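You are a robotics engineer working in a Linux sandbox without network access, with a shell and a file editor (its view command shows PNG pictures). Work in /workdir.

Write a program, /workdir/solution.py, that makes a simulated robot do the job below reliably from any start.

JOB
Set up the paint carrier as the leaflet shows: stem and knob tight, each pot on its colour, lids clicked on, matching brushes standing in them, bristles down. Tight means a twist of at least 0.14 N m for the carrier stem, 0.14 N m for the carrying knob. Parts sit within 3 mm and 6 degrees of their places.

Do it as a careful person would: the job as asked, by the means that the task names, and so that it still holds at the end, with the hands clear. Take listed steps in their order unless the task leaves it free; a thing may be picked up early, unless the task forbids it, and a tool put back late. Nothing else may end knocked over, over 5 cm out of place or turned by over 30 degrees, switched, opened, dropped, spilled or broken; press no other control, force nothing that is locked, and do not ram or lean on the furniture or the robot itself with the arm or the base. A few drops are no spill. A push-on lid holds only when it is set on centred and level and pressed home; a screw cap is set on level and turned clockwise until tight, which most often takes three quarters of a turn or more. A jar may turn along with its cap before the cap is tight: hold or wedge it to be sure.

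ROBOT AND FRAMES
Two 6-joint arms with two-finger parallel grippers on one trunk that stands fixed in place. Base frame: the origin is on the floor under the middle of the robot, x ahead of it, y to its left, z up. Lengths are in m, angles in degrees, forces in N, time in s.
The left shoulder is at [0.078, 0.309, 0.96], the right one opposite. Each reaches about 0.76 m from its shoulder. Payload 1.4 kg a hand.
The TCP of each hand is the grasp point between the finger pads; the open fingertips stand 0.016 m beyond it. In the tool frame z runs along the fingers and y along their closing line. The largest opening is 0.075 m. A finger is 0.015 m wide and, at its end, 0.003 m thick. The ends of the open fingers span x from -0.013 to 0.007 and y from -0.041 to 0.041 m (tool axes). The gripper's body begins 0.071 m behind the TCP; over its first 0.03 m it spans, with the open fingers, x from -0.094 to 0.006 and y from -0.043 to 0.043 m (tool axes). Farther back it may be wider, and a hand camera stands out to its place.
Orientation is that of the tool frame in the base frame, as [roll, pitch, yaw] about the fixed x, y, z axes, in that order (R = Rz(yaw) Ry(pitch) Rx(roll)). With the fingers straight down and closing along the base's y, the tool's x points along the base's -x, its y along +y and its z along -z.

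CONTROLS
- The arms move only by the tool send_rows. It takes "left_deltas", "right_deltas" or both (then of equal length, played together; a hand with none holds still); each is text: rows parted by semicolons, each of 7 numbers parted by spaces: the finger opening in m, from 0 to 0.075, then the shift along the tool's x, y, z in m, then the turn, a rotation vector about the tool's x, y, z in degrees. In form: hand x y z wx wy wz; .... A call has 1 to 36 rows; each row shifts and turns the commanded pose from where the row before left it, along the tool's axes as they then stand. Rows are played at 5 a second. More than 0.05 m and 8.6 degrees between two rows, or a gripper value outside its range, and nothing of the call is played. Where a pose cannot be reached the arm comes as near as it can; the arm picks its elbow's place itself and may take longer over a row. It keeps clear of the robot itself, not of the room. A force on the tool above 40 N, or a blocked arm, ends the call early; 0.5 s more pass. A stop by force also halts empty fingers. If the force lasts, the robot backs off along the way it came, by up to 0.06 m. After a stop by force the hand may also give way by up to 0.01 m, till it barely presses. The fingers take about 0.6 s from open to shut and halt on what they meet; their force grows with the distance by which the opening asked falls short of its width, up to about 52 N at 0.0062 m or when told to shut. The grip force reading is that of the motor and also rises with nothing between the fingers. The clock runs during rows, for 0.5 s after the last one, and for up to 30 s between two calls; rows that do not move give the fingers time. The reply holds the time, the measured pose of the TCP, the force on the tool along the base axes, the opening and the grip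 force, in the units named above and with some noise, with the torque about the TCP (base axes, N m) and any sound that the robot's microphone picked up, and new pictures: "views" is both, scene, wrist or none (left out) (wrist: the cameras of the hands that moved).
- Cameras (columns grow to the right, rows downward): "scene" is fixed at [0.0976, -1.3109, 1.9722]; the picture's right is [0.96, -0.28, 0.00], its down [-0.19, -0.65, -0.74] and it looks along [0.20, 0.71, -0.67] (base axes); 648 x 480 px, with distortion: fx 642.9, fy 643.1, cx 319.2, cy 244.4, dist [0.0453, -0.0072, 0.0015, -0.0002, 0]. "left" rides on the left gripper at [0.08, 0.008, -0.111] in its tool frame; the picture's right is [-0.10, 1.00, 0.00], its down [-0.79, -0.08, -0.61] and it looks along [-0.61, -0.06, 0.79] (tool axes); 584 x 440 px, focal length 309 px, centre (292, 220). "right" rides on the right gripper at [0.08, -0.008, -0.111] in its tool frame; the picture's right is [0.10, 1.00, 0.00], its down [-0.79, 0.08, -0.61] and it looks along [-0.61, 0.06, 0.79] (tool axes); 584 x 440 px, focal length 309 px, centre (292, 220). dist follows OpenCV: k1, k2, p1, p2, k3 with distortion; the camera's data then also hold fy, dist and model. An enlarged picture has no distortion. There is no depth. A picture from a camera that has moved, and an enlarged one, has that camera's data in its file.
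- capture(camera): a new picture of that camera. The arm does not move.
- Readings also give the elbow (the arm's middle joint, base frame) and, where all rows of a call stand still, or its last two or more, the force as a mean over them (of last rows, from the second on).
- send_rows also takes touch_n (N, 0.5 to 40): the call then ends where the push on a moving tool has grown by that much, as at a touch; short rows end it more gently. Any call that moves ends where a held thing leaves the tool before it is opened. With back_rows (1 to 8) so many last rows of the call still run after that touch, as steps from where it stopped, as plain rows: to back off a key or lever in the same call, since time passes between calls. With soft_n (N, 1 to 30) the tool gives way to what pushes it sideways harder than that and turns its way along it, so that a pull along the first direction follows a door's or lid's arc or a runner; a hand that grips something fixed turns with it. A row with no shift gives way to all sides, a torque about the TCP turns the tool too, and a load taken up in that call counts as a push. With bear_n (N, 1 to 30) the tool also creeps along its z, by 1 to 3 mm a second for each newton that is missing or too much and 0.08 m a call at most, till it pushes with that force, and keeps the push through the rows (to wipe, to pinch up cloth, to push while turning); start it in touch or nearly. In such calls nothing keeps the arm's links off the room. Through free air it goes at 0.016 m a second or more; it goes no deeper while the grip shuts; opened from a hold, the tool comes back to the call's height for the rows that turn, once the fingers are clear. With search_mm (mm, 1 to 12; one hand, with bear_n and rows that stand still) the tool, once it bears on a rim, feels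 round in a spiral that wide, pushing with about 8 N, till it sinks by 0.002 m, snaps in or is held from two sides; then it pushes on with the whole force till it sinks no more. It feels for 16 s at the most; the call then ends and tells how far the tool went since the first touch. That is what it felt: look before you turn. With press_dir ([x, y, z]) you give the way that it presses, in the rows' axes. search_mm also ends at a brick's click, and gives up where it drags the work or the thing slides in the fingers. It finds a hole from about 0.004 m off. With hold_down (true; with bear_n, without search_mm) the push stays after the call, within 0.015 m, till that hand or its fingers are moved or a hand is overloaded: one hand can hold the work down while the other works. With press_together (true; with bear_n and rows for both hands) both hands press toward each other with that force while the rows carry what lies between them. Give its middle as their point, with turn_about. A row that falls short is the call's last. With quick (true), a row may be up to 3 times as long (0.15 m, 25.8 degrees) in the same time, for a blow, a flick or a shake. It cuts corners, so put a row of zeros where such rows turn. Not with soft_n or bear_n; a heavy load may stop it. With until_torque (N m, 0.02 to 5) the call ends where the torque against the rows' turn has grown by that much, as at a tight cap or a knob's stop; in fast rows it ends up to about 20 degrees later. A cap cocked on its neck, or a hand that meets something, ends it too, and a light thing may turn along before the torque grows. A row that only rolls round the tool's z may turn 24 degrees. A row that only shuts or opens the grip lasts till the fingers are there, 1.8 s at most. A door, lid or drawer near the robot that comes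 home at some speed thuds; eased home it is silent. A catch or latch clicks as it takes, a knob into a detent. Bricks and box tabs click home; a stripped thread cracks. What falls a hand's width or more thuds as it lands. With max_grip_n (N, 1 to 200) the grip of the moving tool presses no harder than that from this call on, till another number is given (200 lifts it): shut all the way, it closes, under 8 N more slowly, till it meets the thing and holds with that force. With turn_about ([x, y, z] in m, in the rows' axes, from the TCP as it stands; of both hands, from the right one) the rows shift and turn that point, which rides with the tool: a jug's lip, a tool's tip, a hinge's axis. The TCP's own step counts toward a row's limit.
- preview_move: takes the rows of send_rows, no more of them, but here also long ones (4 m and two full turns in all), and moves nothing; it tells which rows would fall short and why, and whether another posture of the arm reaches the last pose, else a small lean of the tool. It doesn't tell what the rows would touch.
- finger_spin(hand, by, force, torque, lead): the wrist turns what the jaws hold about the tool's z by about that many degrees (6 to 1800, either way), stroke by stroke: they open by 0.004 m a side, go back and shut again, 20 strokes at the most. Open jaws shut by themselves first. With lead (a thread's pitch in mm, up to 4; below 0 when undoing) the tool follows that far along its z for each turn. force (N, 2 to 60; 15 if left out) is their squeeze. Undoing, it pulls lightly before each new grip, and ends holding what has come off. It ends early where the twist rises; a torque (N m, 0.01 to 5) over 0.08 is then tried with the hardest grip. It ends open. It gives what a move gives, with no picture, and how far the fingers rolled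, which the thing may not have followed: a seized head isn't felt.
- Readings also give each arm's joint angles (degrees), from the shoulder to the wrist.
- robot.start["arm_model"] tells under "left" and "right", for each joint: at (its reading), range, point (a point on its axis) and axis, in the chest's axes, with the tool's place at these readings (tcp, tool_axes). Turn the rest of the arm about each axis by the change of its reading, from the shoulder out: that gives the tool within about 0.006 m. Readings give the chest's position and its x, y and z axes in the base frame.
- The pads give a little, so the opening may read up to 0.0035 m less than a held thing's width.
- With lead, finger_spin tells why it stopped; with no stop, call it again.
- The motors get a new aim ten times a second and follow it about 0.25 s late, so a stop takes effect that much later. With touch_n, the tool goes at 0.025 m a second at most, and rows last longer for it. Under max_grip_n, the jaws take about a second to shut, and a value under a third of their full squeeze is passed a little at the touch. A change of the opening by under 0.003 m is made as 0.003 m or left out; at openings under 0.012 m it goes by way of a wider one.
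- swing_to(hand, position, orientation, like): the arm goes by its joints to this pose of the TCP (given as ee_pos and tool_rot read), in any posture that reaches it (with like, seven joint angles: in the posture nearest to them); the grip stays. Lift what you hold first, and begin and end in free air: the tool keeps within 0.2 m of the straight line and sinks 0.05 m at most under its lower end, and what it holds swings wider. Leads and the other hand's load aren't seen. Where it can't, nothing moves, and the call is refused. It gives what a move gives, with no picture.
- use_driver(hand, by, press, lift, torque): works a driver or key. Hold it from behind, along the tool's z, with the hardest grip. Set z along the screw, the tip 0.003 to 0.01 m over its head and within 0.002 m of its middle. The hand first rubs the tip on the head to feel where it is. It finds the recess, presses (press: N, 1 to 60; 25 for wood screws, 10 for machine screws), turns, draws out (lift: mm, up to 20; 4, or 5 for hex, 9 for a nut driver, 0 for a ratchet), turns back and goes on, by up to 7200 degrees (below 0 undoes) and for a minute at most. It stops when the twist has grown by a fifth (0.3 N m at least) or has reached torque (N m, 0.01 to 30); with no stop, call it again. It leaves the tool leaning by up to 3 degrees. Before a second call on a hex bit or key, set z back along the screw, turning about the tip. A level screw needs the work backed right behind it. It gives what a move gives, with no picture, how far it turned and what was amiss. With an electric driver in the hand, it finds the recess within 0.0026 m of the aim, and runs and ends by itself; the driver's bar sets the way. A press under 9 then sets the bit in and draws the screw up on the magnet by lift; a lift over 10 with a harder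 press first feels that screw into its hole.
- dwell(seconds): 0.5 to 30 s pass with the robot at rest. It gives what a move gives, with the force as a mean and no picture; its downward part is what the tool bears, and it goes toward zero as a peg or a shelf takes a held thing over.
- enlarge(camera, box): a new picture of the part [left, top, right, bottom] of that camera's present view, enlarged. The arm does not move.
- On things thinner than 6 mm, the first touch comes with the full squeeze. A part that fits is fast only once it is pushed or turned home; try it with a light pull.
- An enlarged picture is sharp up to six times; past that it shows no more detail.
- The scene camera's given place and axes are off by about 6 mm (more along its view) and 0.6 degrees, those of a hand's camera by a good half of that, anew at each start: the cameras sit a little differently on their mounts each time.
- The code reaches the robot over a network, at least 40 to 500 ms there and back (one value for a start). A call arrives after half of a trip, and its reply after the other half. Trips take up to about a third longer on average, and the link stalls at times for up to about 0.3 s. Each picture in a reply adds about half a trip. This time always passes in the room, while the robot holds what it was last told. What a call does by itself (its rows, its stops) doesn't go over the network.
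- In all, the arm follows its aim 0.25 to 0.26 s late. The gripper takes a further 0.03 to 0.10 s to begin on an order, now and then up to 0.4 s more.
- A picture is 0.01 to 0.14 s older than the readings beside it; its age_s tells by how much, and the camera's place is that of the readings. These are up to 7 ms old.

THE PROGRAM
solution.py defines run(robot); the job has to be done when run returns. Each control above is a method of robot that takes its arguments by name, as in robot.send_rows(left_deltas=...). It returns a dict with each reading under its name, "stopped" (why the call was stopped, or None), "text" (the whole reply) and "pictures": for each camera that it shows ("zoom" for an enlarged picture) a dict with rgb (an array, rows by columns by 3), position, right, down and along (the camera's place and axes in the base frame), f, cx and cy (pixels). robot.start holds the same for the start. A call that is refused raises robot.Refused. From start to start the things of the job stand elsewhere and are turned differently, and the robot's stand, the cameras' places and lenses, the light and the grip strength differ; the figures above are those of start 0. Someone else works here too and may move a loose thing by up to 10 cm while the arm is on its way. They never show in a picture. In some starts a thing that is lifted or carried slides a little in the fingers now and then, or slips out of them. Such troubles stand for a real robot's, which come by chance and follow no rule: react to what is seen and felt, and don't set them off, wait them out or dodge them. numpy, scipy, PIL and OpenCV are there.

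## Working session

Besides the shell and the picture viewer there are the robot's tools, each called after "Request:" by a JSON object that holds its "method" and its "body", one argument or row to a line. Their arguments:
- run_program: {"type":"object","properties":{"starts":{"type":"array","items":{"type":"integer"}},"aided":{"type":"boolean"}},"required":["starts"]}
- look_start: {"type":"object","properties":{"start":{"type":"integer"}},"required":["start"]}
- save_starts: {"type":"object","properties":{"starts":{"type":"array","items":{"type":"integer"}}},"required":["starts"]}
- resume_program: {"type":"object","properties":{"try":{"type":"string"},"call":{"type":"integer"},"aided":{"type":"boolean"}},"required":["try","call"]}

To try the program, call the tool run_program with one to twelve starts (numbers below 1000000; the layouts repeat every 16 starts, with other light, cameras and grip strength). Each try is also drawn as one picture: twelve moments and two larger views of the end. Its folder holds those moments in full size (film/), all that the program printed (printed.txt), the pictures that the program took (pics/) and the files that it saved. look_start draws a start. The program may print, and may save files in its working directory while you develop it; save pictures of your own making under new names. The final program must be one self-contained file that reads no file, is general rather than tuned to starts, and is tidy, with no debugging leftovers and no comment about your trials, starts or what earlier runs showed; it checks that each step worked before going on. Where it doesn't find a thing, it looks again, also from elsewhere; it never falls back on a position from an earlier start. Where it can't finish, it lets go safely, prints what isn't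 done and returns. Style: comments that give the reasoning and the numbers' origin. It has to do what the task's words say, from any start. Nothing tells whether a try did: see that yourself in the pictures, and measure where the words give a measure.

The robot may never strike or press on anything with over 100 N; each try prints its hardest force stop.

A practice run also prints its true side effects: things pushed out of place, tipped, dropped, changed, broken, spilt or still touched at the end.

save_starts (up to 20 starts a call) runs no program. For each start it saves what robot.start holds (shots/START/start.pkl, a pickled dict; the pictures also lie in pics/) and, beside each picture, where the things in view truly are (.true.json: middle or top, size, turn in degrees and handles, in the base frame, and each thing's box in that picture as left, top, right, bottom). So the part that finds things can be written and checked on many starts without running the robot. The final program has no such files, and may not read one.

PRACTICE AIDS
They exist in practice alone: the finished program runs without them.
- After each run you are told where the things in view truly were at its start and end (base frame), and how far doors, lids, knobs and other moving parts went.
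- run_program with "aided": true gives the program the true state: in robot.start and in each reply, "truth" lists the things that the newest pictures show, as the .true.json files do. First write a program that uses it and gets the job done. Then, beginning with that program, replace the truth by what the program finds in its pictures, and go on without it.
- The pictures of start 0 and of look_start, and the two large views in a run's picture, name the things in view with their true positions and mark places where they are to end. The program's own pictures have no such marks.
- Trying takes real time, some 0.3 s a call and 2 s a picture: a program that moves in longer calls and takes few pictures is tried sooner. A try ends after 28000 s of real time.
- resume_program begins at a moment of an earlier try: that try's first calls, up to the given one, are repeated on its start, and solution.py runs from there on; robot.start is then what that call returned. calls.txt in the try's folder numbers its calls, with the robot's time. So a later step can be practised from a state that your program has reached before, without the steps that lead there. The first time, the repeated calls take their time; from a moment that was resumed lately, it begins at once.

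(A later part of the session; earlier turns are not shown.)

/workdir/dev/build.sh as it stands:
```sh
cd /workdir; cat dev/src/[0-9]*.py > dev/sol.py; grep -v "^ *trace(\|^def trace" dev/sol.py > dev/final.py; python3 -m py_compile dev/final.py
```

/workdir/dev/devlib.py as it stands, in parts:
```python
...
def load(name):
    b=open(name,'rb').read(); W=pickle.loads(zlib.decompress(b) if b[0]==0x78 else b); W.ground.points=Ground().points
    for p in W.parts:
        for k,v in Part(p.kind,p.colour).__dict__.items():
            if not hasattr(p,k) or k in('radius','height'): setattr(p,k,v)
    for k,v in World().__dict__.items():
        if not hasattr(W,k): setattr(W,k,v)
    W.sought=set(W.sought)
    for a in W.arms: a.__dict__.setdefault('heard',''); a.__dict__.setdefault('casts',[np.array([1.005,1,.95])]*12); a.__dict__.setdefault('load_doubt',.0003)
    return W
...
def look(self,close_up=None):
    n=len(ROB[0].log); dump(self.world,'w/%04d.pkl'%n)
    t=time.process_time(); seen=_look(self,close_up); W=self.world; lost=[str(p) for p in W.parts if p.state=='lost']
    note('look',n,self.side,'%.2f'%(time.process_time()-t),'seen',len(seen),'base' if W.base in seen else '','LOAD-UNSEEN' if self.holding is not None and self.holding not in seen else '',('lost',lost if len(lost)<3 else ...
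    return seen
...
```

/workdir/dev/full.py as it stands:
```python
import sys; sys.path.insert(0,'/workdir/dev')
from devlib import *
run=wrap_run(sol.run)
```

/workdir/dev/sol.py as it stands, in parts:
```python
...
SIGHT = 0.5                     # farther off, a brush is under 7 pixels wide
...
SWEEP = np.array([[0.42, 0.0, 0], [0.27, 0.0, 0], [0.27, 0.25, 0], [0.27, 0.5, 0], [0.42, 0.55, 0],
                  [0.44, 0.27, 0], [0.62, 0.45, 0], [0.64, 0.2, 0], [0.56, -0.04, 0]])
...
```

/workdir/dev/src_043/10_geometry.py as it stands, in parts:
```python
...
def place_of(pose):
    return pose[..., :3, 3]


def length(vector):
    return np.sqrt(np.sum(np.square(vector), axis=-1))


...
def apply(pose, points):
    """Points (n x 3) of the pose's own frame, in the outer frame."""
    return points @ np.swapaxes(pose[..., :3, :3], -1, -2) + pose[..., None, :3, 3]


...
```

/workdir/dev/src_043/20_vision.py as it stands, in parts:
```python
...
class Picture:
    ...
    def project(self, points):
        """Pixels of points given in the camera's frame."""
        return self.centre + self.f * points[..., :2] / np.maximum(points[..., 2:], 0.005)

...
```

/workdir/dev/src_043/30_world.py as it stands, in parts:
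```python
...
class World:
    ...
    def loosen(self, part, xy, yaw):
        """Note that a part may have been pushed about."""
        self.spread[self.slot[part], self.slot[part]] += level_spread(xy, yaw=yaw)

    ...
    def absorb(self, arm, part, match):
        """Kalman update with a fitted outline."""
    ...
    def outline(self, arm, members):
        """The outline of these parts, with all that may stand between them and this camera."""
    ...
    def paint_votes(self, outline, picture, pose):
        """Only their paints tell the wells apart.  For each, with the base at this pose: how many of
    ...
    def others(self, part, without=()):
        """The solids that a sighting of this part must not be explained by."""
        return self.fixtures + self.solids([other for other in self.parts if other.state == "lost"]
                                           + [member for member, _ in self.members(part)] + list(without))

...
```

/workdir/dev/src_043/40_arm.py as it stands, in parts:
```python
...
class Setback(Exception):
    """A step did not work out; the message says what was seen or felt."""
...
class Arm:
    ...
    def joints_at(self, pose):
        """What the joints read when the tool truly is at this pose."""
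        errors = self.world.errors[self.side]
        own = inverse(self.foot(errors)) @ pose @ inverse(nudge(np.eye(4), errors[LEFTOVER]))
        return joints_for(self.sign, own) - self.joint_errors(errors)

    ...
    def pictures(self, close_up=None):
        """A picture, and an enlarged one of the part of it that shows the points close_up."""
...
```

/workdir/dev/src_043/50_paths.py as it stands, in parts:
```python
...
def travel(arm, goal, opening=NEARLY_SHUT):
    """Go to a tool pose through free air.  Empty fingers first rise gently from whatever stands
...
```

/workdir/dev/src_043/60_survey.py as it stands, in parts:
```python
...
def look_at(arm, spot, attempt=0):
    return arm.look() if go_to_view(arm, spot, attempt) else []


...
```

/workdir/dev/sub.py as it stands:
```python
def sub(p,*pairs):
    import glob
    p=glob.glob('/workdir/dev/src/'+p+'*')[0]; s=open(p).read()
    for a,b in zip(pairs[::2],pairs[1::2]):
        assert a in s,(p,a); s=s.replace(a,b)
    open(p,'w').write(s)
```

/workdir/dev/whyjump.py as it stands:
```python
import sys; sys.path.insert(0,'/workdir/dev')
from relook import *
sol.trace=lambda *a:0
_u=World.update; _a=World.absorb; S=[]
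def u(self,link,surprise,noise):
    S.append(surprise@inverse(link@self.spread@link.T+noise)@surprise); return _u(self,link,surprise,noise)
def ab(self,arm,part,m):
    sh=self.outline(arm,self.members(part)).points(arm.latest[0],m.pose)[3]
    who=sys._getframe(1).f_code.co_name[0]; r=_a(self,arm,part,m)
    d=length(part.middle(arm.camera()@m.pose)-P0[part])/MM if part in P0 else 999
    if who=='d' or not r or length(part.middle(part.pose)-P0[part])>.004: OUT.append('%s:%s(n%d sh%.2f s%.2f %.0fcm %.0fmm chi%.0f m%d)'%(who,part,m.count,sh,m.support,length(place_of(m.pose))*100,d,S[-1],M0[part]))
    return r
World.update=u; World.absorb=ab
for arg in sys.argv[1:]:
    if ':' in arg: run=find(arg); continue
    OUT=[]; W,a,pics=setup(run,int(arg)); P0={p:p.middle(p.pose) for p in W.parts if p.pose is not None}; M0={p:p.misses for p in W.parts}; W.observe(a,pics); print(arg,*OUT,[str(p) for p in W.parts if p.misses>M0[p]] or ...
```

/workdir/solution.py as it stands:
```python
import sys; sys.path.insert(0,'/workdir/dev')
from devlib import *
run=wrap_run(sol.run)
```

View /workdir/dev/m.png

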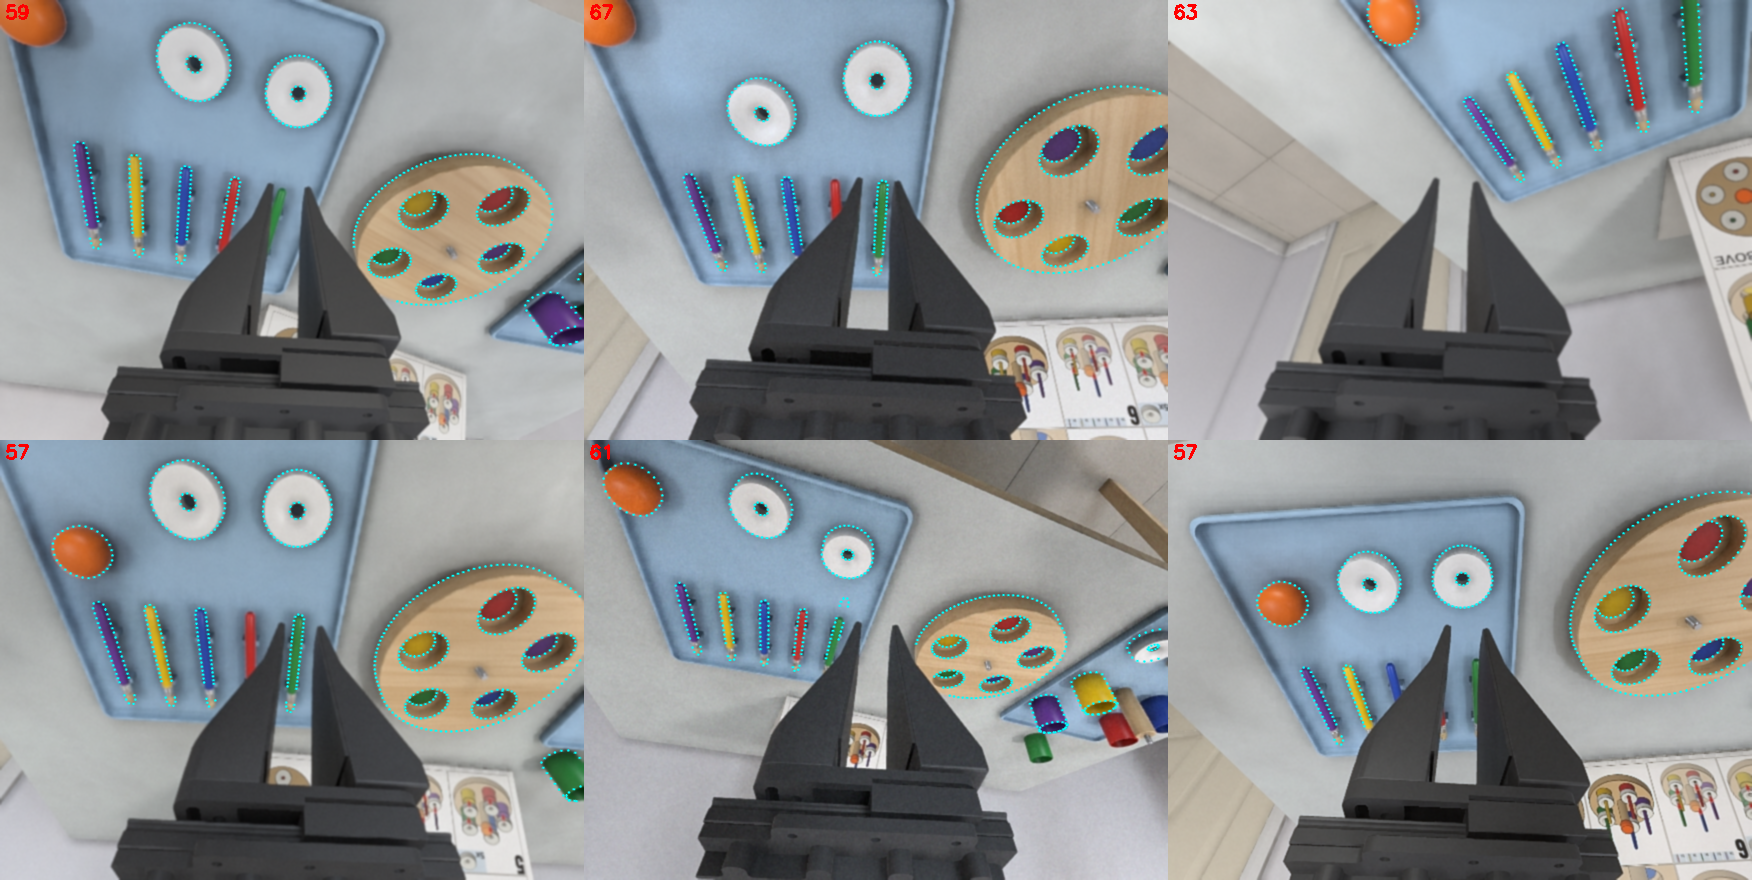

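```bash
cd /workdir; cat > /tmp/e.py <<'E'
import sys; sys.path.insert(0,'/workdir/dev')
from sub import sub
sub('30',
'''SIGHT = 0.5                     # farther off, a brush is under 7 pixels wide
''','''SIGHT = 0.5                     # farther off, a brush is under 7 pixels wide
CLOSE_SIGHT = 0.28              # farther off, a pixel more or less in a lid's size feigns a move of 5 mm
CLEAR = 0.85                    # so much of an outline lies on edges only where the fit is right
''',
'''        if len(points) < least_points or shown < least_share or length(place_of(guess)) - part.radius > SIGHT:
''','''        distance = length(place_of(guess)) - part.radius
        if len(points) < least_points or shown < least_share or distance > SIGHT:
''',
'''        if match and match.support > 0.55 and (part is not self.base
                                               or self.paint_votes(outline, pictures[0], match.pose).sum() > -4):
            for _ in range(2):
                if self.absorb(arm, part, match):
                    part.misses = 0
                    return True
                self.loosen(part, 0.01, 10 * DEG)
        part.misses += 1
        return False
''','''        fits = match is not None and match.support > 0.55 and (
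            part is not self.base or self.paint_votes(outline, pictures[0], match.pose).sum() > -4)
        seen = fits and self.absorb(arm, part, match)
        if fits and not seen and distance < CLOSE_SIGHT:
            self.loosen(part, 0.01, 10 * DEG)
            seen = self.absorb(arm, part, match)
        part.misses = 0 if seen else part.misses + 1
        return seen
''',
'''        """Kalman update with a fitted outline."""
''','''        """Kalman update with a fitted outline.  Till an arm is calibrated, nothing would surprise
        the filter, so only a clear fit is taken."""
        if not arm.calibrated and match.support < CLEAR:
            return False
''',
'''        return match.support > 0.72 and shown > 0.65 and len(points) >= 16
''','''        if part.kind == "brush":
            # The handle looks the same either way round.
            bristles = apply(match.pose, np.outer(np.linspace(0.002, 0.014, 7), UP))
            if np.sum(picture.at(picture.label, picture.project(bristles)) == WOOD) < 3:
                return False
        return match.support > 0.72 and shown > 0.65 and len(points) >= 16
''',
'''        known, eye = self.others(part), place_of(camera)
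''','''        known, eye = self.others(part), place_of(camera)
        sight = SIGHT if part.state == "lost" else CLOSE_SIGHT
''',
'''length(centre - eye) - part.radius < SIGHT):''','''length(centre - eye) - part.radius < sight):''')
sub('40','''        self.casts = []
''','''        self.casts, self.calibrated = [], False
''')
E
python3 /tmp/e.py; cat dev/src/50_paths.py
```

```text
# ======================================================================================
# Ways through the room.
# ======================================================================================

SAFE_GAP = 0.02         # in travel the tool trails its command and cuts corners by up to 0.01 m
JOINT_SPARE = 4 * DEG   # kept free at each joint's end, for corrections
OVER_THE_KIT = 0.14     # no loose part is taller than the stem, 0.10 m
NEARLY_SHUT = 0.015     # the fingers hide least of the picture like this
RELAXED = np.array([5, 95, 60]) * DEG   # joints 2 to 4 with the hand high and away from the shoulder


class Obstacles:
    """All that one arm has to keep clear of, as things stand."""

    def __init__(self, arm, without=(), highest_ground=np.inf):
        self.arm, self.highest_ground = arm, highest_ground
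        self.solids = arm.world.solids(without) + arm.world.fixtures
        self.solids += [other.body() for other in arm.world.arms if other is not arm and other not in without]

    def gaps(self, joints, opening, loaded=False):
        """For each row of joint angles: the least gap to anything, and apart from that, the
        gap between the ground and the fingertips or their load."""
        arm = self.arm
        balls = hand_balls(arm.sign, opening)
        if loaded and arm.holding is not None:
            balls = np.r_[balls, arm.holding.balls(arm.mount() @ arm.holding.pose)]
        hand = apply(arm.pose_at(joints), balls[:, :3])
        links, link_radii = arm.links(joints)
        centres, radii = np.concatenate([hand, links], axis=1), np.r_[balls[:, 3], link_radii]
        ground = centres[..., 2] - radii - np.minimum(arm.world.ground.height(centres), self.highest_ground)
        tips = radii < 0.004
        gaps = [solid.distance(centres) - radii for solid in self.solids] + [ground[:, ~tips]]
        # By its readings, the robot stops a hand this near to its shoulder, its bar or the mast.
        as_read = apply(forward(arm.sign, joints), balls[:, :3])
        gaps += [length((as_read - shoulder(arm.sign))[..., :2]) - balls[:, 3] - 0.075,
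                 Box(BAR_POSE, BAR_SIZE).distance(as_read) - balls[:, 3] - 0.013, as_read[..., 0] - 0.06]
        return np.min([gap.min(axis=1) for gap in gaps], axis=0), ground[:, tips].min(axis=1)


def ladder(arm, joints):
    """Postures that rise from this one by a centimetre each.  Where the reach ends, the wrist is
    drawn in, mostly by leaning the hand, so that the fingers stay over their spot.  If that does
    not get them 0.06 m up, the shoulder alone does the rest."""
    pose = arm.pose_at(joints)
    inward = unit((shoulder(arm.sign) - place_of(pose)) * [1, 1, 0])
    draw_in = np.r_[np.cross(UP, inward) * 0.5 * DEG, inward * 0.4 * MM]
    rungs, draws = [joints], 0
    while len(rungs) < 21 and draws < 5 * len(rungs):
        rung = arm.joints_at(nudge(raised(pose, 0.01 * len(rungs)), draws * draw_in))
        if joint_room(rung) > min(JOINT_SPARE, joint_room(joints)) - 0.5 * DEG:
            rungs.append(rung)
        else:
            draws += 1
    while len(rungs) < 7:
        rungs.append(rungs[-1] - [0, 1.2 * DEG, 0, 0, 0, 0])
    return np.array(rungs)


def route(arm, goal, opening):
    """A dense path to these joint angles: straight up, across in joint space, straight down.
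    The lowest clear one is taken; where there is none, the crossing bows toward a relaxed arm."""
    obstacles = Obstacles(arm)
    ladders = [ladder(arm, arm.aim), ladder(arm, goal)]
    rung_gaps = [np.minimum(*obstacles.gaps(rungs, opening, loaded=True)) for rungs in ladders]
    best, best_lack = None, np.inf
    choices = itertools.product(*([n for n in (0, 2, 4, 7, 10, 13, 16, 20) if n < len(rungs) - 1]
                                  + [len(rungs) - 1] for rungs in ladders))
    for bow, (up, down) in itertools.product((0.0, 0.4, 0.8), sorted(choices, key=length)):
        ends = np.array([ladders[0][up], ladders[1][down]])
        detour = bow * np.r_[0, RELAXED - ends.mean(axis=0)[1:4], 0, 0]
        share = np.linspace(0, 1, 2 + int(np.max(np.ptp(ends, axis=0) + 3 * np.abs(detour)) / (2 * DEG)))
        across = ends[0] + np.outer(share, ends[1] - ends[0]) + np.outer(np.sin(np.pi * share), detour)
        # Close to its ends, a way cannot be clearer than they are.
        spots = place_of(arm.pose_at(across))
        lack, wanted = 0.0, SAFE_GAP
        for gaps, count, spot in zip(rung_gaps, (up, down), spots[[0, -1]]):
            lack = max(lack, min(0.7 * gaps[0] - 0.001, gaps[0], SAFE_GAP) - gaps[:count + 1].min())
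            wanted = np.minimum(wanted, max(0.8 * gaps[0], 0.004) + 0.25 * length(spots - spot))
        gaps = np.minimum(*obstacles.gaps(across, opening, loaded=True))
        lack = max(lack, np.max(wanted - gaps))
        if lack < best_lack and lack < SAFE_GAP / 2 and gaps.min() > 0.002:
            best, best_lack = np.r_[ladders[0][:up], across, ladders[1][:down][::-1]], lack
            if lack <= 0:
                break
    return best


def rise(arm, height):
    rungs = ladder(arm, arm.aim)[:1 + max(round(height / 0.01), 0)]
    if len(rungs) > 1:
        arm.follow(rungs, STEADY)


def travel(arm, goal, opening=NEARLY_SHUT):
    """Go to a tool pose through free air.  Empty fingers first rise gently from whatever stands
    between them, and go to the opening on the way."""
    if arm.holding is None:
        gaps = [Obstacles(arm).gaps(ladder(arm, arm.aim), width)[0] for width in (arm.opening, opening, 0.0)]
        rise(arm, 0.01 * np.argmax(np.min(gaps, axis=0) > 0.008))
        arm.grip = opening
    joints = arm.joints_at(goal)
    path = route(arm, joints, max(arm.opening, arm.grip)) if joint_room(joints) > 0 else None
    if path is None:
        raise Setback(f"no clear way for the {arm.side} arm")
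    arm.follow(path, BRISK)


def rest_pose(arm):
    """Beside its own shoulder and 0.25 m over the table: clear of the work and the other arm."""
    return tool_pose([0.24, 0.50 * arm.sign, 0.25], 45 * DEG * arm.sign, 10 * DEG)


def park(arm):
    if length(place_of(arm.tool()) - place_of(rest_pose(arm))) > 0.05:
        travel(arm, rest_pose(arm))


def take_over(arm):
    """Only one arm at a time is out over the table."""
    for other in arm.world.arms:
        if other is not arm:
            park(other)


def viewpoints(arm, spot):
    """Tool poses that show a spot in the free upper part of the picture, the most natural
    first.  The fingertips stay over whatever has not been seen yet."""
    grid = np.array(list(itertools.product((0.24, 0.3, 0.37, 0.45), range(-75, 76, 25),
                                           range(-30, 46, 15), (-25, 0, 25))))
    distance, (yaw, lean, roll) = grid[:, 0], grid[:, 1:].T * DEG
    sight = unit(np.array([-0.33, 0.0, 0.94]))
    poses = (shift(spot) @ turn("z", heading(spot - shoulder(arm.sign)) + yaw) @ turn("x", roll)
             @ turn("y", np.pi - lean) @ shift(-distance[:, None] * sight - place_of(arm.mount())))
    order = np.argsort(4 * np.abs(distance - 0.3) + np.abs(yaw) + np.abs(lean) + 2 * np.abs(roll))
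    poses = poses[order][joint_room(arm.joints_at(poses[order])) > 2 * JOINT_SPARE]
    if len(poses) == 0:
        return poses
    things, ground = Obstacles(arm).gaps(arm.joints_at(poses), NEARLY_SHUT, loaded=True)
    return poses[(things > 1.5 * SAFE_GAP) & (ground > OVER_THE_KIT)]
```

```bash
cd /workdir; head -30 dev/src/10_geometry.py; cat > /tmp/e.py <<'E'
import sys; sys.path.insert(0,'/workdir/dev')
from sub import sub
sub('60',
'''    """Look at the base with very different wrist postures, which sorts out the joints' errors."""
    base = arm.world.base
    spots = list(SWEEP * [1, arm.sign, 1]) if base.pose is None else [place_of(base.pose)]
    if not any(base in look_at(arm, spot, attempt) for attempt in range(3) for spot in spots):
''','''    """Look at the base with very different wrist postures, which sorts out the joints' errors.
    Unless half of the six further views bear out the first, all that they taught is dropped."""
    world, base = arm.world, arm.world.base
    before = copy.deepcopy((world.errors, world.spread, base.state, base.pose))
    spots = list(SWEEP * [1, arm.sign, 1]) if base.pose is None else [place_of(base.pose)]
    if not any(base in look_at(arm, spot, base.searches + attempt) for attempt in range(3) for spot in spots):
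        base.searches += 1
''',
'''    while waiting:
        waiting.sort(key=lambda pose: -length(arm.joints_at(pose) - arm.read))
        travel(arm, waiting.pop())
        arm.look()
''','''    agreeing = 0
    while waiting:
        waiting.sort(key=lambda pose: -length(arm.joints_at(pose) - arm.read))
        travel(arm, waiting.pop())
        agreeing += base in arm.look()
    if agreeing < 3:
        world.errors, world.spread, base.state, base.pose = before
        base.searches += 1
        raise Setback(f"the {arm.side} camera's views of the base disagree")
    arm.calibrated = True
''')
sub('10','import collections\n','import collections\nimport copy\n')
E
python3 /tmp/e.py; sed -i "s/a.__dict__.setdefault('heard','');/a.__dict__.setdefault('heard',''); a.__dict__.setdefault('calibrated',len(W.sought)>1);/" dev/devlib.py; sh dev/build.sh; python3 dev/whyjump.py 043:201 61 372 515 518 526 612 677 043:202 90 426 482 502 043:203 169 043:207 371 043:208 487 043:209 561 043:210 172 | cut -c1-250
```

```text
import collections
import itertools

import cv2
import numpy as np
from scipy.linalg import block_diag
from scipy.optimize import linear_sum_assignment
from scipy.spatial.distance import cdist
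from scipy.spatial.transform import Rotation

MM = 0.001
DEG = np.pi / 180
UP = np.array([0.0, 0.0, 1.0])


# ======================================================================================
# Poses.  A pose is a 4 x 4 matrix, a twist is (rotation vector, shift).  Most helpers
# also take stacks of them.
# ======================================================================================

def shift(vector):
    vector = np.asarray(vector, float)
    pose = np.tile(np.eye(4), vector.shape[:-1] + (1, 1))
    pose[..., :3, 3] = vector
    return pose


def turn(axis, angle):
    """Rotation about the axis 'x', 'y' or 'z'."""
    angle = np.asarray(angle, float)
61 d:knob(n25 sh1.00 s0.96 40cm 999mm chi2 m0) d:lid(n48 sh1.00 s0.98 36cm 999mm chi1 m0) d:lid(n47 sh1.00 s0.98 37cm 999mm chi1 m0) d:red brush(n28 sh1.00 s0.96 52cm 999mm chi1 m0) d:yellow brush(n28 sh1.00 s1.00 53cm 999mm chi0 m0) d:blue brush(n27
372 d:purple pot(n125 sh0.86 s0.90 19cm 59mm chi0 m0) 
515 t:lid(n24 sh0.71 s0.71 33cm 3mm chi44 m0) ['lid']
518 t:lid(n24 sh0.75 s0.75 34cm 4mm chi41 m0) ['lid']
526 t:lid(n24 sh0.77 s1.00 36cm 8mm chi4 m0) 
612 t:lid(n24 sh0.74 s0.67 45cm 19mm chi66 m1) d:base(n285 sh0.30 s0.84 27cm 5mm chi2 m0) ['lid']
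677 t:lid(n56 sh1.00 s0.98 30cm 19mm chi57 m2) t:lid(n56 sh1.00 s0.98 30cm 18mm chi4 m2) 
90 t:lid(n39 sh1.00 s0.85 35cm 14mm chi36 m1) ['lid']
426 t:lid(n45 sh1.00 s0.89 36cm 10mm chi36 m0) ['lid']
482 t:lid(n27 sh0.68 s0.74 33cm 4mm chi49 m0) ['lid']
502 d:lid(n64 sh0.85 s0.83 22cm 19mm chi1 m0) 
169 d:knob(n57 sh0.90 s0.91 17cm 73mm chi0 m0) 
371 d:red pot(n117 sh0.73 s0.86 18cm 60mm chi0 m0) 
487 t:lid(n57 sh0.63 s1.00 18cm 6mm chi15 m0) d:lid(n97 sh1.00 s0.94 17cm 79mm chi0 m0) 
561 d:lid(n66 sh1.00 s0.91 24cm 85mm chi1 m0) 
172 d:knob(n56 sh1.00 s0.84 19cm 58mm chi0 m0) 
```

```bash
cd /workdir; sed -n 30,241p dev/src/10_geometry.py; cat dev/src/35_ground.py dev/src/70_grips.py
```

```text
    """Rotation about the axis 'x', 'y' or 'z'."""
    angle = np.asarray(angle, float)
    i, j = {"x": (1, 2), "y": (2, 0), "z": (0, 1)}[axis]
    pose = np.tile(np.eye(4), angle.shape + (1, 1))
    pose[..., i, i] = pose[..., j, j] = np.cos(angle)
    pose[..., j, i] = np.sin(angle)
    pose[..., i, j] = -np.sin(angle)
    return pose


inverse = np.linalg.inv


def place_of(pose):
    return pose[..., :3, 3]


def length(vector):
    return np.sqrt(np.sum(np.square(vector), axis=-1))


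def unit(vector):
    return vector / np.maximum(length(vector), 1e-12)[..., None]


def wrap(angle):
    return (angle + np.pi) % (2 * np.pi) - np.pi


def heading(vector):
    return np.arctan2(vector[..., 1], vector[..., 0])


def apply(pose, points):
    """Points (n x 3) of the pose's own frame, in the outer frame."""
    return points @ np.swapaxes(pose[..., :3, :3], -1, -2) + pose[..., None, :3, 3]


def raised(pose, height):
    return shift(np.multiply.outer(height, UP)) @ pose


def nudge(pose, twist):
    """The pose turned about its own origin and shifted, both in the outer axes."""
    twist = np.asarray(twist, float)
    out = shift(place_of(pose) + twist[..., 3:])
    out[..., :3, :3] = Rotation.from_rotvec(twist[..., :3]).as_matrix() @ pose[..., :3, :3]
    return out


def difference(goal, pose):
    """The twist that nudges pose onto goal."""
    spin = Rotation.from_matrix(goal[..., :3, :3] @ np.swapaxes(pose[..., :3, :3], -1, -2))
    return np.concatenate([spin.as_rotvec(), place_of(goal) - place_of(pose)], axis=-1)


def lever(offset):
    """Matrix that carries a twist over to a point at this offset on the same body."""
    out = np.eye(6)
    out[3:, :3] = np.cross(offset, np.eye(3))
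    return out


def tilt_of(pose):
    return np.arccos(np.clip(pose[2, 2], -1, 1))


def aligned(pose, axis):
    """The pose turned the shortest way till its z lies along axis."""
    cross = np.cross(pose[:3, 2], axis)
    angle = np.arctan2(length(cross), pose[:3, 2] @ axis)
    return nudge(pose, np.r_[unit(cross) * angle, 0, 0, 0])


def tool_pose(position, yaw, lean):
    """Tool with a level closing line that faces yaw (camera behind) and leans forward."""
    return shift(position) @ turn("z", yaw) @ turn("y", np.pi - np.asarray(lean))


def circle(radius, height, count):
    angle = np.arange(count) * 2 * np.pi / count
    return np.c_[radius * np.cos(angle), radius * np.sin(angle), np.full(count, height)]


def corners(low, high):
    return np.array(list(itertools.product(*zip(low, high))), float)


# ======================================================================================
# The robot's build.  Link lengths and ranges are those of robot.start["arm_model"], put
# in closed form; the hand's outline is measured in enlarged pictures of it.
# ======================================================================================

SIDES = {"left": 1, "right": -1}
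SHOULDER_OUT, UPPER_ARM, WRIST_LINK = 0.020, 0.264, 0.074
FOREARM = np.array([-0.060, 0.0, 0.245])
WRIST_TO_TCP = np.array([0.044, 0.0, 0.1663])
# Two ranges are cut short.  The elbow is straight at 14 degrees, where forces reckoned from the
# motors mean nothing, and at either end of the fifth joint its two neighbours fall in line.
JOINT_LOW = np.array([-148, -88, 27, -88, 11, -118]) * DEG
JOINT_HIGH = np.array([173, 118, 175, 88, 169, 118]) * DEG

# A finger from tip to root: tool z, tool x of its front edge, thickness.
FINGER = np.array([[16, -6, 3], [0, -19, 6], [-20, -35, 11], [-42, -56, 19], [-52, -75, 24],
                   [-58, -96, 24], [-70, -96, 24]]) * MM
FINGER_BACK = 0.007
WIDE_OPEN = 0.075
BAR_POSE, BAR_SIZE = shift([0.0, 0.0, 0.845]), (0.32, 0.92, 0.07)


def shoulder(sign):
    return np.array([0.06, 0.3 * sign, 0.96])


def link_frames(sign, joints):
    """Frames after each of the six joints, and that of the tool."""
    q = np.moveaxis(joints, -1, 0)
    steps = [shift(shoulder(sign)) @ turn("z", -sign * q[0]),
             shift([SHOULDER_OUT, 0, 0]) @ turn("y", q[1]),
             shift([0, 0, UPPER_ARM]) @ turn("y", q[2]),
             shift(FOREARM) @ turn("y", q[3]),
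             shift([0, 0, WRIST_LINK]) @ turn("x", -sign * (q[4] - np.pi / 2)),
             turn("z", -sign * q[5]),
             shift(WRIST_TO_TCP)]
    return list(itertools.accumulate(steps, np.matmul))


def forward(sign, joints):
    return link_frames(sign, joints)[-1]


def joints_for(sign, pose):
    """Joint angles (elbow up) for a tool pose.  Out of reach, the elbow leaves its range."""
    wrist = place_of(pose) - pose[..., :3, :3] @ WRIST_TO_TCP - shoulder(sign)
    swing = heading(wrist)
    axes = turn("z", -swing) @ pose
    pitch = np.arctan2(axes[..., 0, 2], axes[..., 2, 2]) % (2 * np.pi)
    sideways = np.arcsin(np.clip(axes[..., 1, 2], -1, 1))
    roll = np.arctan2(axes[..., 1, 0], axes[..., 1, 1])
    out = length(wrist[..., :2]) - SHOULDER_OUT - WRIST_LINK * np.sin(pitch)
    high = wrist[..., 2] - WRIST_LINK * np.cos(pitch)
    fore = length(FOREARM)
    cosine = (out ** 2 + high ** 2 - UPPER_ARM ** 2 - fore ** 2) / (2 * UPPER_ARM * fore)
    bend = np.arccos(np.clip(cosine, -1, 1))
    upper = np.arctan2(out, high) - np.arctan2(fore * np.sin(bend), UPPER_ARM + fore * np.cos(bend))
    elbow = bend + np.arctan2(-FOREARM[0], FOREARM[2])
    return np.stack([-sign * swing, upper, elbow, pitch - upper - elbow,
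                     np.pi / 2 + sign * sideways, -sign * roll], axis=-1)


def joint_room(joints):
    """The least angle that any joint has left to its end."""
    return np.minimum(joints - JOINT_LOW, JOINT_HIGH - joints).min(axis=-1)


def joint_axes(sign, joints):
    """A point on each joint's axis, the axis, and the tool's pose."""
    frames = link_frames(sign, joints)
    columns = zip(frames, (2, 1, 1, 1, 0, 2), (-sign, 1, 1, 1, -sign, -sign))
    axes = np.array([frame[:3, column] * way for frame, column, way in columns])
    return place_of(np.array(frames[:6])), axes, frames[6]


def weight_torques(sign, joints):
    """Rough torques of the arm's own weight; only their pattern matters, for the sag."""
    at, axes, tool = joint_axes(sign, joints)
    torques = np.zeros(6)
    for centre, kilograms, carriers in (((at[1] + at[2]) / 2, 1.5, 2), ((at[2] + at[3]) / 2, 1.0, 3),
                                        (at[4], 0.5, 4), (at[4] + 0.06 * tool[:3, 2], 1.1, 5)):
        moments = np.cross(centre - at[:carriers], -9.81 * kilograms * UP)
        torques[:carriers] += np.sum(axes[:carriers] * moments, axis=1)
    return torques


def finger_section(z):
    """Front edge and thickness of a finger at this tool z."""
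    return [np.interp(-z, -FINGER[:, 0], FINGER[:, column]) for column in (1, 2)]


def hand_balls(sign, opening):
    """The hand as balls (x, y, z, radius) in the tool frame: fingers, body, camera."""
    balls = []
    for z in np.array([14.5, 8, 1, -7, -16, -26, -37, -49, -62]) * MM:
        front, thick = finger_section(z)
        count = 2 + int((FINGER_BACK - front - thick) / max(0.8 * thick, 0.008))
        for x in np.linspace(FINGER_BACK - 0.4 * thick, front + 0.5 * thick, count):
            balls += [(x, way * (opening + thick) / 2, z, thick / 2) for way in (1, -1)]
    balls += [(x, y, -0.079, 0.011) for x in np.linspace(-0.086, -0.002, 5)
              for y in np.linspace(-0.035, 0.035, 5)]
    balls += [(-0.044, 0, z, 0.032) for z in (-0.11, -0.135, -0.16, -0.185)]
    balls += [(x, 0.008 * sign, -0.122, 0.009) for x in (0.0, 0.02, 0.04, 0.06)]
    balls += [(-0.080, 0, -0.098, 0.018), (0.087, 0.009 * sign, -0.120, 0.018)]
    return np.array(balls)


def link_balls(sign, joints):
    """Centres and radii of balls round the upper arm, forearm and wrist motors."""
    frames = link_frames(sign, joints)
    centres = [apply(frames[1], np.linspace([0, 0, 0.04], [0, 0, UPPER_ARM], 5)),
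               apply(frames[2], np.linspace([FOREARM[0], 0, 0], FOREARM, 6)),
               apply(frames[3], np.array([[-0.045, 0, 0.04], [-0.045, 0, WRIST_LINK],
                                          [-0.075, 0, WRIST_LINK]]))]
    return np.concatenate(centres, axis=-2), np.full(14, 0.04)


def hand_blocks(opening):
    """Convex pieces of the hand (corner points, tool frame) that its own camera sees."""
    blocks = [corners([-0.094, -0.045, -0.087], [0.007, 0.045, -0.066])]
    for way, pair in itertools.product((1, -1), zip(FINGER, FINGER[1:])):
        blocks.append(np.vstack([corners([front, way * opening / 2, z],
                                         [FINGER_BACK, way * (opening / 2 + thick), z])
                                 for z, front, thick in pair]))


class Ground:
    """A map of the table top in 5 mm cells: bare table, tray floors and tray rims."""

    CELL, CORNER, SHAPE = 0.005, np.array([0.05, -0.85]), (180, 340)

    def __init__(self):
        index = np.indices(self.SHAPE).reshape(2, -1).T
        self.points = np.c_[self.CORNER + self.CELL * index, np.full(len(index), TRAY_FLOOR)]
        self.votes = np.zeros(len(index))               # for tray, less those against
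        self.heights = np.full(self.SHAPE, TRAY_RIM)    # unmapped ground may be a rim
        self.even = np.zeros(self.SHAPE)                # radius of level ground round each cell

    def cell(self, points):
        index = np.rint((points[..., :2] - self.CORNER) / self.CELL).astype(int)
        return tuple(np.moveaxis(np.clip(index, 0, np.array(self.SHAPE) - 1), -1, 0))

    def height(self, points):
        return self.heights[self.cell(points)]

    def add(self, picture, camera, solids):
        """Count the colour of each cell that the picture shows from nearby."""
        seen = apply(inverse(camera), self.points)
        pixels = picture.project(seen)
        keep = np.flatnonzero((seen[:, 2] > 0.05) & (length(seen) < 0.55) & (picture.at(picture.free, pixels) > 0))
        for solid in solids:
            keep = keep[~solid.hides(place_of(camera), self.points[keep])]
        label = picture.at(picture.label, pixels[keep])
        self.votes[keep] += 1.0 * (label == TRAY) - 1.0 * (label == WHITE)

    def finish(self, footprints):
        """Draw the map.  footprints are points on the parts' feet: a tray is a patch of its
        colour that reaches to some, and since the table is convex, all between is on it."""
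        under = self.cell(footprints)
        mask = cv2.morphologyEx((self.votes > 0).reshape(self.SHAPE).astype(np.uint8), cv2.MORPH_OPEN,
                                np.ones((5, 5), np.uint8))
        count, patch = cv2.connectedComponents(cv2.dilate(mask, np.ones((5, 5), np.uint8)))
        support = [np.transpose(under)[:, ::-1]]
        self.heights[:] = 0.0
        for number in set(patch[under]) - {0}:
            cells = np.argwhere((patch == number) & (mask > 0))[:, ::-1]
            if len(cells) * self.CELL ** 2 > 0.02:
                support.append(np.rint(cv2.boxPoints(cv2.minAreaRect(cells))).astype(np.int32))
                cv2.fillConvexPoly(self.heights, support[-1], TRAY_FLOOR)
                cv2.polylines(self.heights, support[-1:], True, TRAY_RIM, 3)
        level = np.zeros(self.SHAPE, np.uint8)
        cv2.fillConvexPoly(level, cv2.convexHull(np.vstack(support).astype(np.int32)), 1)
        level[self.heights == TRAY_RIM] = 0
        self.even = self.CELL * cv2.distanceTransform(level, cv2.DIST_L2, 5)


def printed_points(views):
    """Points of the room, by crossing the sight lines of features that two views share."""
    sift, sights = cv2.SIFT_create(contrastThreshold=0.02), []
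    for picture, camera in views:
        features, looks = sift.detectAndCompute(picture.grey(), picture.free)
        if len(features) > 1:
            rays = unit(picture.rays([feature.pt for feature in features])) @ camera[:3, :3].T
            sights.append((place_of(camera), rays, looks))
    points = []
    for (eye, rays, looks), (other_eye, other_rays, other_looks) in itertools.combinations(sights, 2):
        for best, second in cv2.BFMatcher().knnMatch(looks, other_looks, k=2):
            ray, other_ray = rays[best.queryIdx], other_rays[best.trainIdx]
            if best.distance < 0.75 * second.distance and ray @ other_ray < np.cos(6 * DEG):
                far, other_far = np.linalg.lstsq(np.c_[ray, -other_ray], other_eye - eye, rcond=None)[0]
                if min(far, other_far) > 0.18 and length(eye + far * ray - other_eye - other_far * other_ray) < 0.004:
                    points.append(eye + far * ray)
    return np.reshape(points, (-1, 3))


def sheet_through(points):
    """The leaflet as a box round the steep plane that holds most of the points, or None."""
    if len(points) < 20:
        return None
    trios = points[np.random.default_rng(0).integers(len(points), size=(400, 3))]
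    normals = unit(np.cross(trios[:, 1] - trios[:, 0], trios[:, 2] - trios[:, 0]))
    near = np.abs(np.sum((points - trios[:, :1]) * normals[:, None], axis=2)) < 0.008
    points = points[near[np.argmax(near.sum(axis=1) * (length(normals[:, :2]) > 0.5))]]
    if len(points) < 20:
        return None
    normal = np.linalg.svd(points - points.mean(axis=0), full_matrices=False)[2][2]
    normal *= np.sign(normal[0])
    level = unit(np.cross(UP, normal))
    pose = np.eye(4)
    pose[:3, :3] = np.c_[level, np.cross(normal, level), normal]
    middle = np.percentile(points @ pose[:3, :3], [1, 99], axis=0).mean(axis=0)
    middle[1] = LEAFLET_SIZE[1] / 2 - middle[2] * pose[2, 2] / pose[2, 1]     # it stands on the table
    return Box(pose @ shift(middle + LEAFLET_SIZE[2] / 2 * UP), LEAFLET_SIZE)


# ======================================================================================
# Choosing grips.  The closing line always crosses the part's axis at a right angle, so a
# grip is a lean and a height, and the hand may stand at any angle round the axis.
# ======================================================================================

class Handling:
    """How one kind of part is handled, in degrees, mm and N.

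    grips: groups of (leans of the tool against the axis, heights of the pinch over the foot,
    tool z of the pinch, extra cost).  gap: left on each side by the open fingers.
    squeeze: grip force.  entry: how far over its seat the part first meets its mate.
    rest: how far over its seat it stays till it is screwed or pressed home."""

    def __init__(self, grips, gap, squeeze, entry, rest):
        self.leans, height, depth, self.costs = np.array([
            (lean * DEG, height * MM, depth * MM, cost)
            for leans, heights, depth, cost in grips for lean in leans for height in heights]).T
        self.grips = tool_pose(np.outer(height, UP), 0.0, self.leans) @ shift(-np.outer(depth, UP))
        self.gap, self.squeeze, self.entry, self.rest = gap * MM, squeeze, entry * MM, rest * MM


# An upright tool reaches only about 0.5 m, so grips lean forward.  A grip that leans by about 60
# degrees serves a lying part as well as a standing one, which stands up the brushes.  Between -50
# and -20 degrees the camera would see a brush end-on.  The sideways grips are for fallen parts.
SIDEWAYS = [way * lean for way in (1, -1) for lean in (38, 50, 62, 75, 90, 110, 130, 142, 165)]
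HANDLING = {
    "stem": Handling([((10, 20, 30, 40, 50), (70,), 4, 0), ((-10, *SIDEWAYS), (30, 64), 8, 3)],
                     gap=11, squeeze=35, entry=14, rest=4),
    "knob": Handling([((0, 10, 20, 30, 40), (16,), 6, 0), ((-25, -12, 50, 60), (16,), 6, 1),
                      (SIDEWAYS, (15,), 9, 3), (SIDEWAYS, (12, 18), 14, 7)], gap=10, squeeze=35, entry=14, rest=7),
    "pot": Handling([((15, 25, 35, 45), (38,), 4, 0), ((-15, 0, 55, 62), (38,), 4, 0.5),
                     (SIDEWAYS, (18, 36), 6, 3)], gap=7, squeeze=45, entry=16, rest=0),
    "lid": Handling([((0, 10, 20, 30, 40), (11,), 10, 0), ((-25, -12, 50), (11,), 10, 1),
                     (SIDEWAYS, (5, 11), 12, 3)], gap=6, squeeze=45, entry=13, rest=1.6),
    "brush": Handling([((-62, -55), (84,), 10, 0), ((-75, -65, -55, 45, 60, 75, 100, 125), (84, 105), 14, 4)],
                      gap=7, squeeze=25, entry=50, rest=0),
}
ROUND_THE_AXIS = turn("z", np.arange(0, 360, 10) * DEG)


def opening_for(part):
    return 2 * (part.radius + HANDLING[part.kind].gap)


def beside_rim(world, part, pose):
    """Whether a fallen part lies along a tray's rim and is too thin to be gripped above that."""
    return (part.kind in ("brush", "stem") and abs(pose[2, 2]) < 0.3 and part.lowest(pose) < TRAY_FLOOR + 0.003
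            and world.ground.even[world.ground.cell(part.middle(pose))] < opening_for(part) / 2 + 0.008)


def highest_ground(world, part, pose):
    """How much of a rim counts for the fingers.  Parts are laid out clear of its crest."""
    if part in world.sought:
        return TRAY_RIM - 0.003
    return part.lowest(pose) if beside_rim(world, part, pose) else TRAY_RIM


def awkwardness(arm, obstacles, poses, part, headroom):
    """A cost for handling a part at each of these tool poses: near 0 for a relaxed arm with room
    round the hand, infinite where the hand does not fit or cannot rise by headroom."""
    joints = arm.joints_at(poses)
    room = np.minimum(joint_room(joints), joint_room(arm.joints_at(raised(poses, headroom))))
    cost, within = np.full(room.shape, np.inf), room > JOINT_SPARE
    if within.any():
        things, ground = obstacles.gaps(joints[within], opening_for(part))
        if part not in arm.world.sought:
            # What has rolled stops at a tray's rim, which must not get between the fingers.
            ground = np.minimum(ground, obstacles.gaps(joints[within], 2 * part.radius)[1])
        terms = [np.maximum(0.014 - things, 0) / 0.004, np.maximum(0.002 - ground, 0) / 0.001,
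                 np.maximum(16 * DEG - room[within], 0) / (8 * DEG),
                 (joints[within, 4] - np.pi / 2) / (60 * DEG), joints[within, 5] / (120 * DEG)]
        # For a part that has given trouble, the fingertips may rest lightly on the ground.
        fits = (things > 0.002) & (ground > -min(1 + 1.5 * part.searches, 5) * MM)
        cost[within] = np.where(fits, np.sum(np.square(terms), axis=0), np.inf)
    return cost


def blind_share(arm, part, pose, tools):
    """The share of the part that stem and knob hide from the camera, for each tool pose."""
    world = arm.world
    if part in (world.stem, world.knob):
        return 0.0
    posts = [post.solids(world.seat_of(post))[0] for post in (world.stem, world.knob)]
    eyes = place_of(tools @ arm.mount()).reshape(-1, 3)
    hidden = [np.any([post.hides(point, eyes) for post in posts], axis=0) for point in part.skin(pose)[::5]]
    return np.mean(hidden, axis=0).reshape(tools.shape[:-2])


def slant(tool):
    """The wrist joints are some forty times softer than the others, so the hand pushes along the
    line through them.  Gives that line's level part, as seen from the origin of the outer frame."""
    return unit(apply(tool, -WRIST_TO_TCP[None] - WRIST_LINK / 2 * UP)[..., 0, :]) * [1, 1, 0]


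class Options:
    """For each grip, the best way for an arm to hold a part at a pose: its cost and tool pose.
    At its seat the part also has to be in view and, unless it is a brush, be pushed straight."""

    def __init__(self, arm, part, pose, grips=None, at_seat=False):
        grips = HANDLING[part.kind].grips if grips is None else grips
        entry = HANDLING[part.kind].entry if at_seat else 0.01
        poses = pose @ ROUND_THE_AXIS @ grips[:, None]
        obstacles = Obstacles(arm, [part] + arm.world.arms, highest_ground(arm.world, part, pose))
        self.round = awkwardness(arm, obstacles, poses, part, entry + HOVER)
        # The hand comes straight down, so a sloping closing line takes the lower finger's gap away.
        slope = np.abs(poses[..., 2, 1])
        self.round += np.where(slope < 0.35, np.square(slope / 0.15), np.inf)
        if at_seat:
            self.round += np.square(blind_share(arm, part, raised(pose, entry), raised(poses, entry)) / 0.25)
            self.round += np.square(length(slant(grips[:, None])) / 0.3) * (part.kind != "brush")
            # The picture ends 35 degrees off its middle, and has to show the part's foot.
            self.round[unit(place_of(inverse(grips @ arm.mount())))[:, 2] < np.cos(33 * DEG)] = np.inf
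        self.cost, self.tool = self.round.min(axis=1), poses[np.arange(len(grips)), self.round.argmin(axis=1)]


def best_tool_pose(arm, part, pose, grip, at_seat=False):
    options = Options(arm, part, pose, grip[None], at_seat)
    if not np.isfinite(options.cost[0]):
        raise Setback(f"the {arm.side} hand has no room or reach for this grip on the {part}")
    return options.tool[0]


def free_places(world, part, pose):
    """Up to 400 poses, on a grid of 0.035 m, in which a part that is now at this pose can be put
    down on level ground and clear of all else.  One grip turns it by a quarter turn at most, so a
    part that is upside down, or lies the wrong way round, has to be laid on its side on the way."""
    ground = world.ground
    spots = ground.points.reshape(*ground.SHAPE, 3)[::7, ::7].reshape(-1, 3).copy()
    spots[:, 2] = ground.height(spots)
    places = [] if part.kind == "brush" else [shift(spots)]
    if part.kind == "brush" or tilt_of(pose) > 45 * DEG:
        # The fingertips may reach past a brush, so that is let go a little over the ground.
        places += [shift(spots + max(part.radius, 0.011) * UP) @ turn("z", yaw * DEG) @ turn("y", np.pi / 2)
                   @ shift(-part.height / 2 * UP) for yaw in range(0, 360, 45)]
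    places = np.concatenate(places)
    axes = apply(places, np.outer([0, 0.5, 1], part.height * UP))
    free = ground.even[ground.cell(axes)] > max(part.radius, 0.015) + 0.005
    for solid in world.solids([part]) + world.fixtures:
        free &= solid.distance(axes) > part.radius + 0.02
    return np.random.default_rng(len(part.tried)).permutation(places[free.all(axis=1)])[:400]
```

```bash
cd /workdir; cat > /tmp/e.py <<'E'
import sys; sys.path.insert(0,'/workdir/dev')
from sub import sub
sub('30','''        sight = SIGHT if part.state == "lost" else CLOSE_SIGHT
''','''        # A miss or two from afar is likelier to be a poor view than a part that has moved.
        sight = SIGHT if part.state == "lost" or part.misses > 2 else CLOSE_SIGHT
''')
E
python3 /tmp/e.py; sh dev/build.sh; cp dev/full.py solution.py
```

```text
(no output)
```

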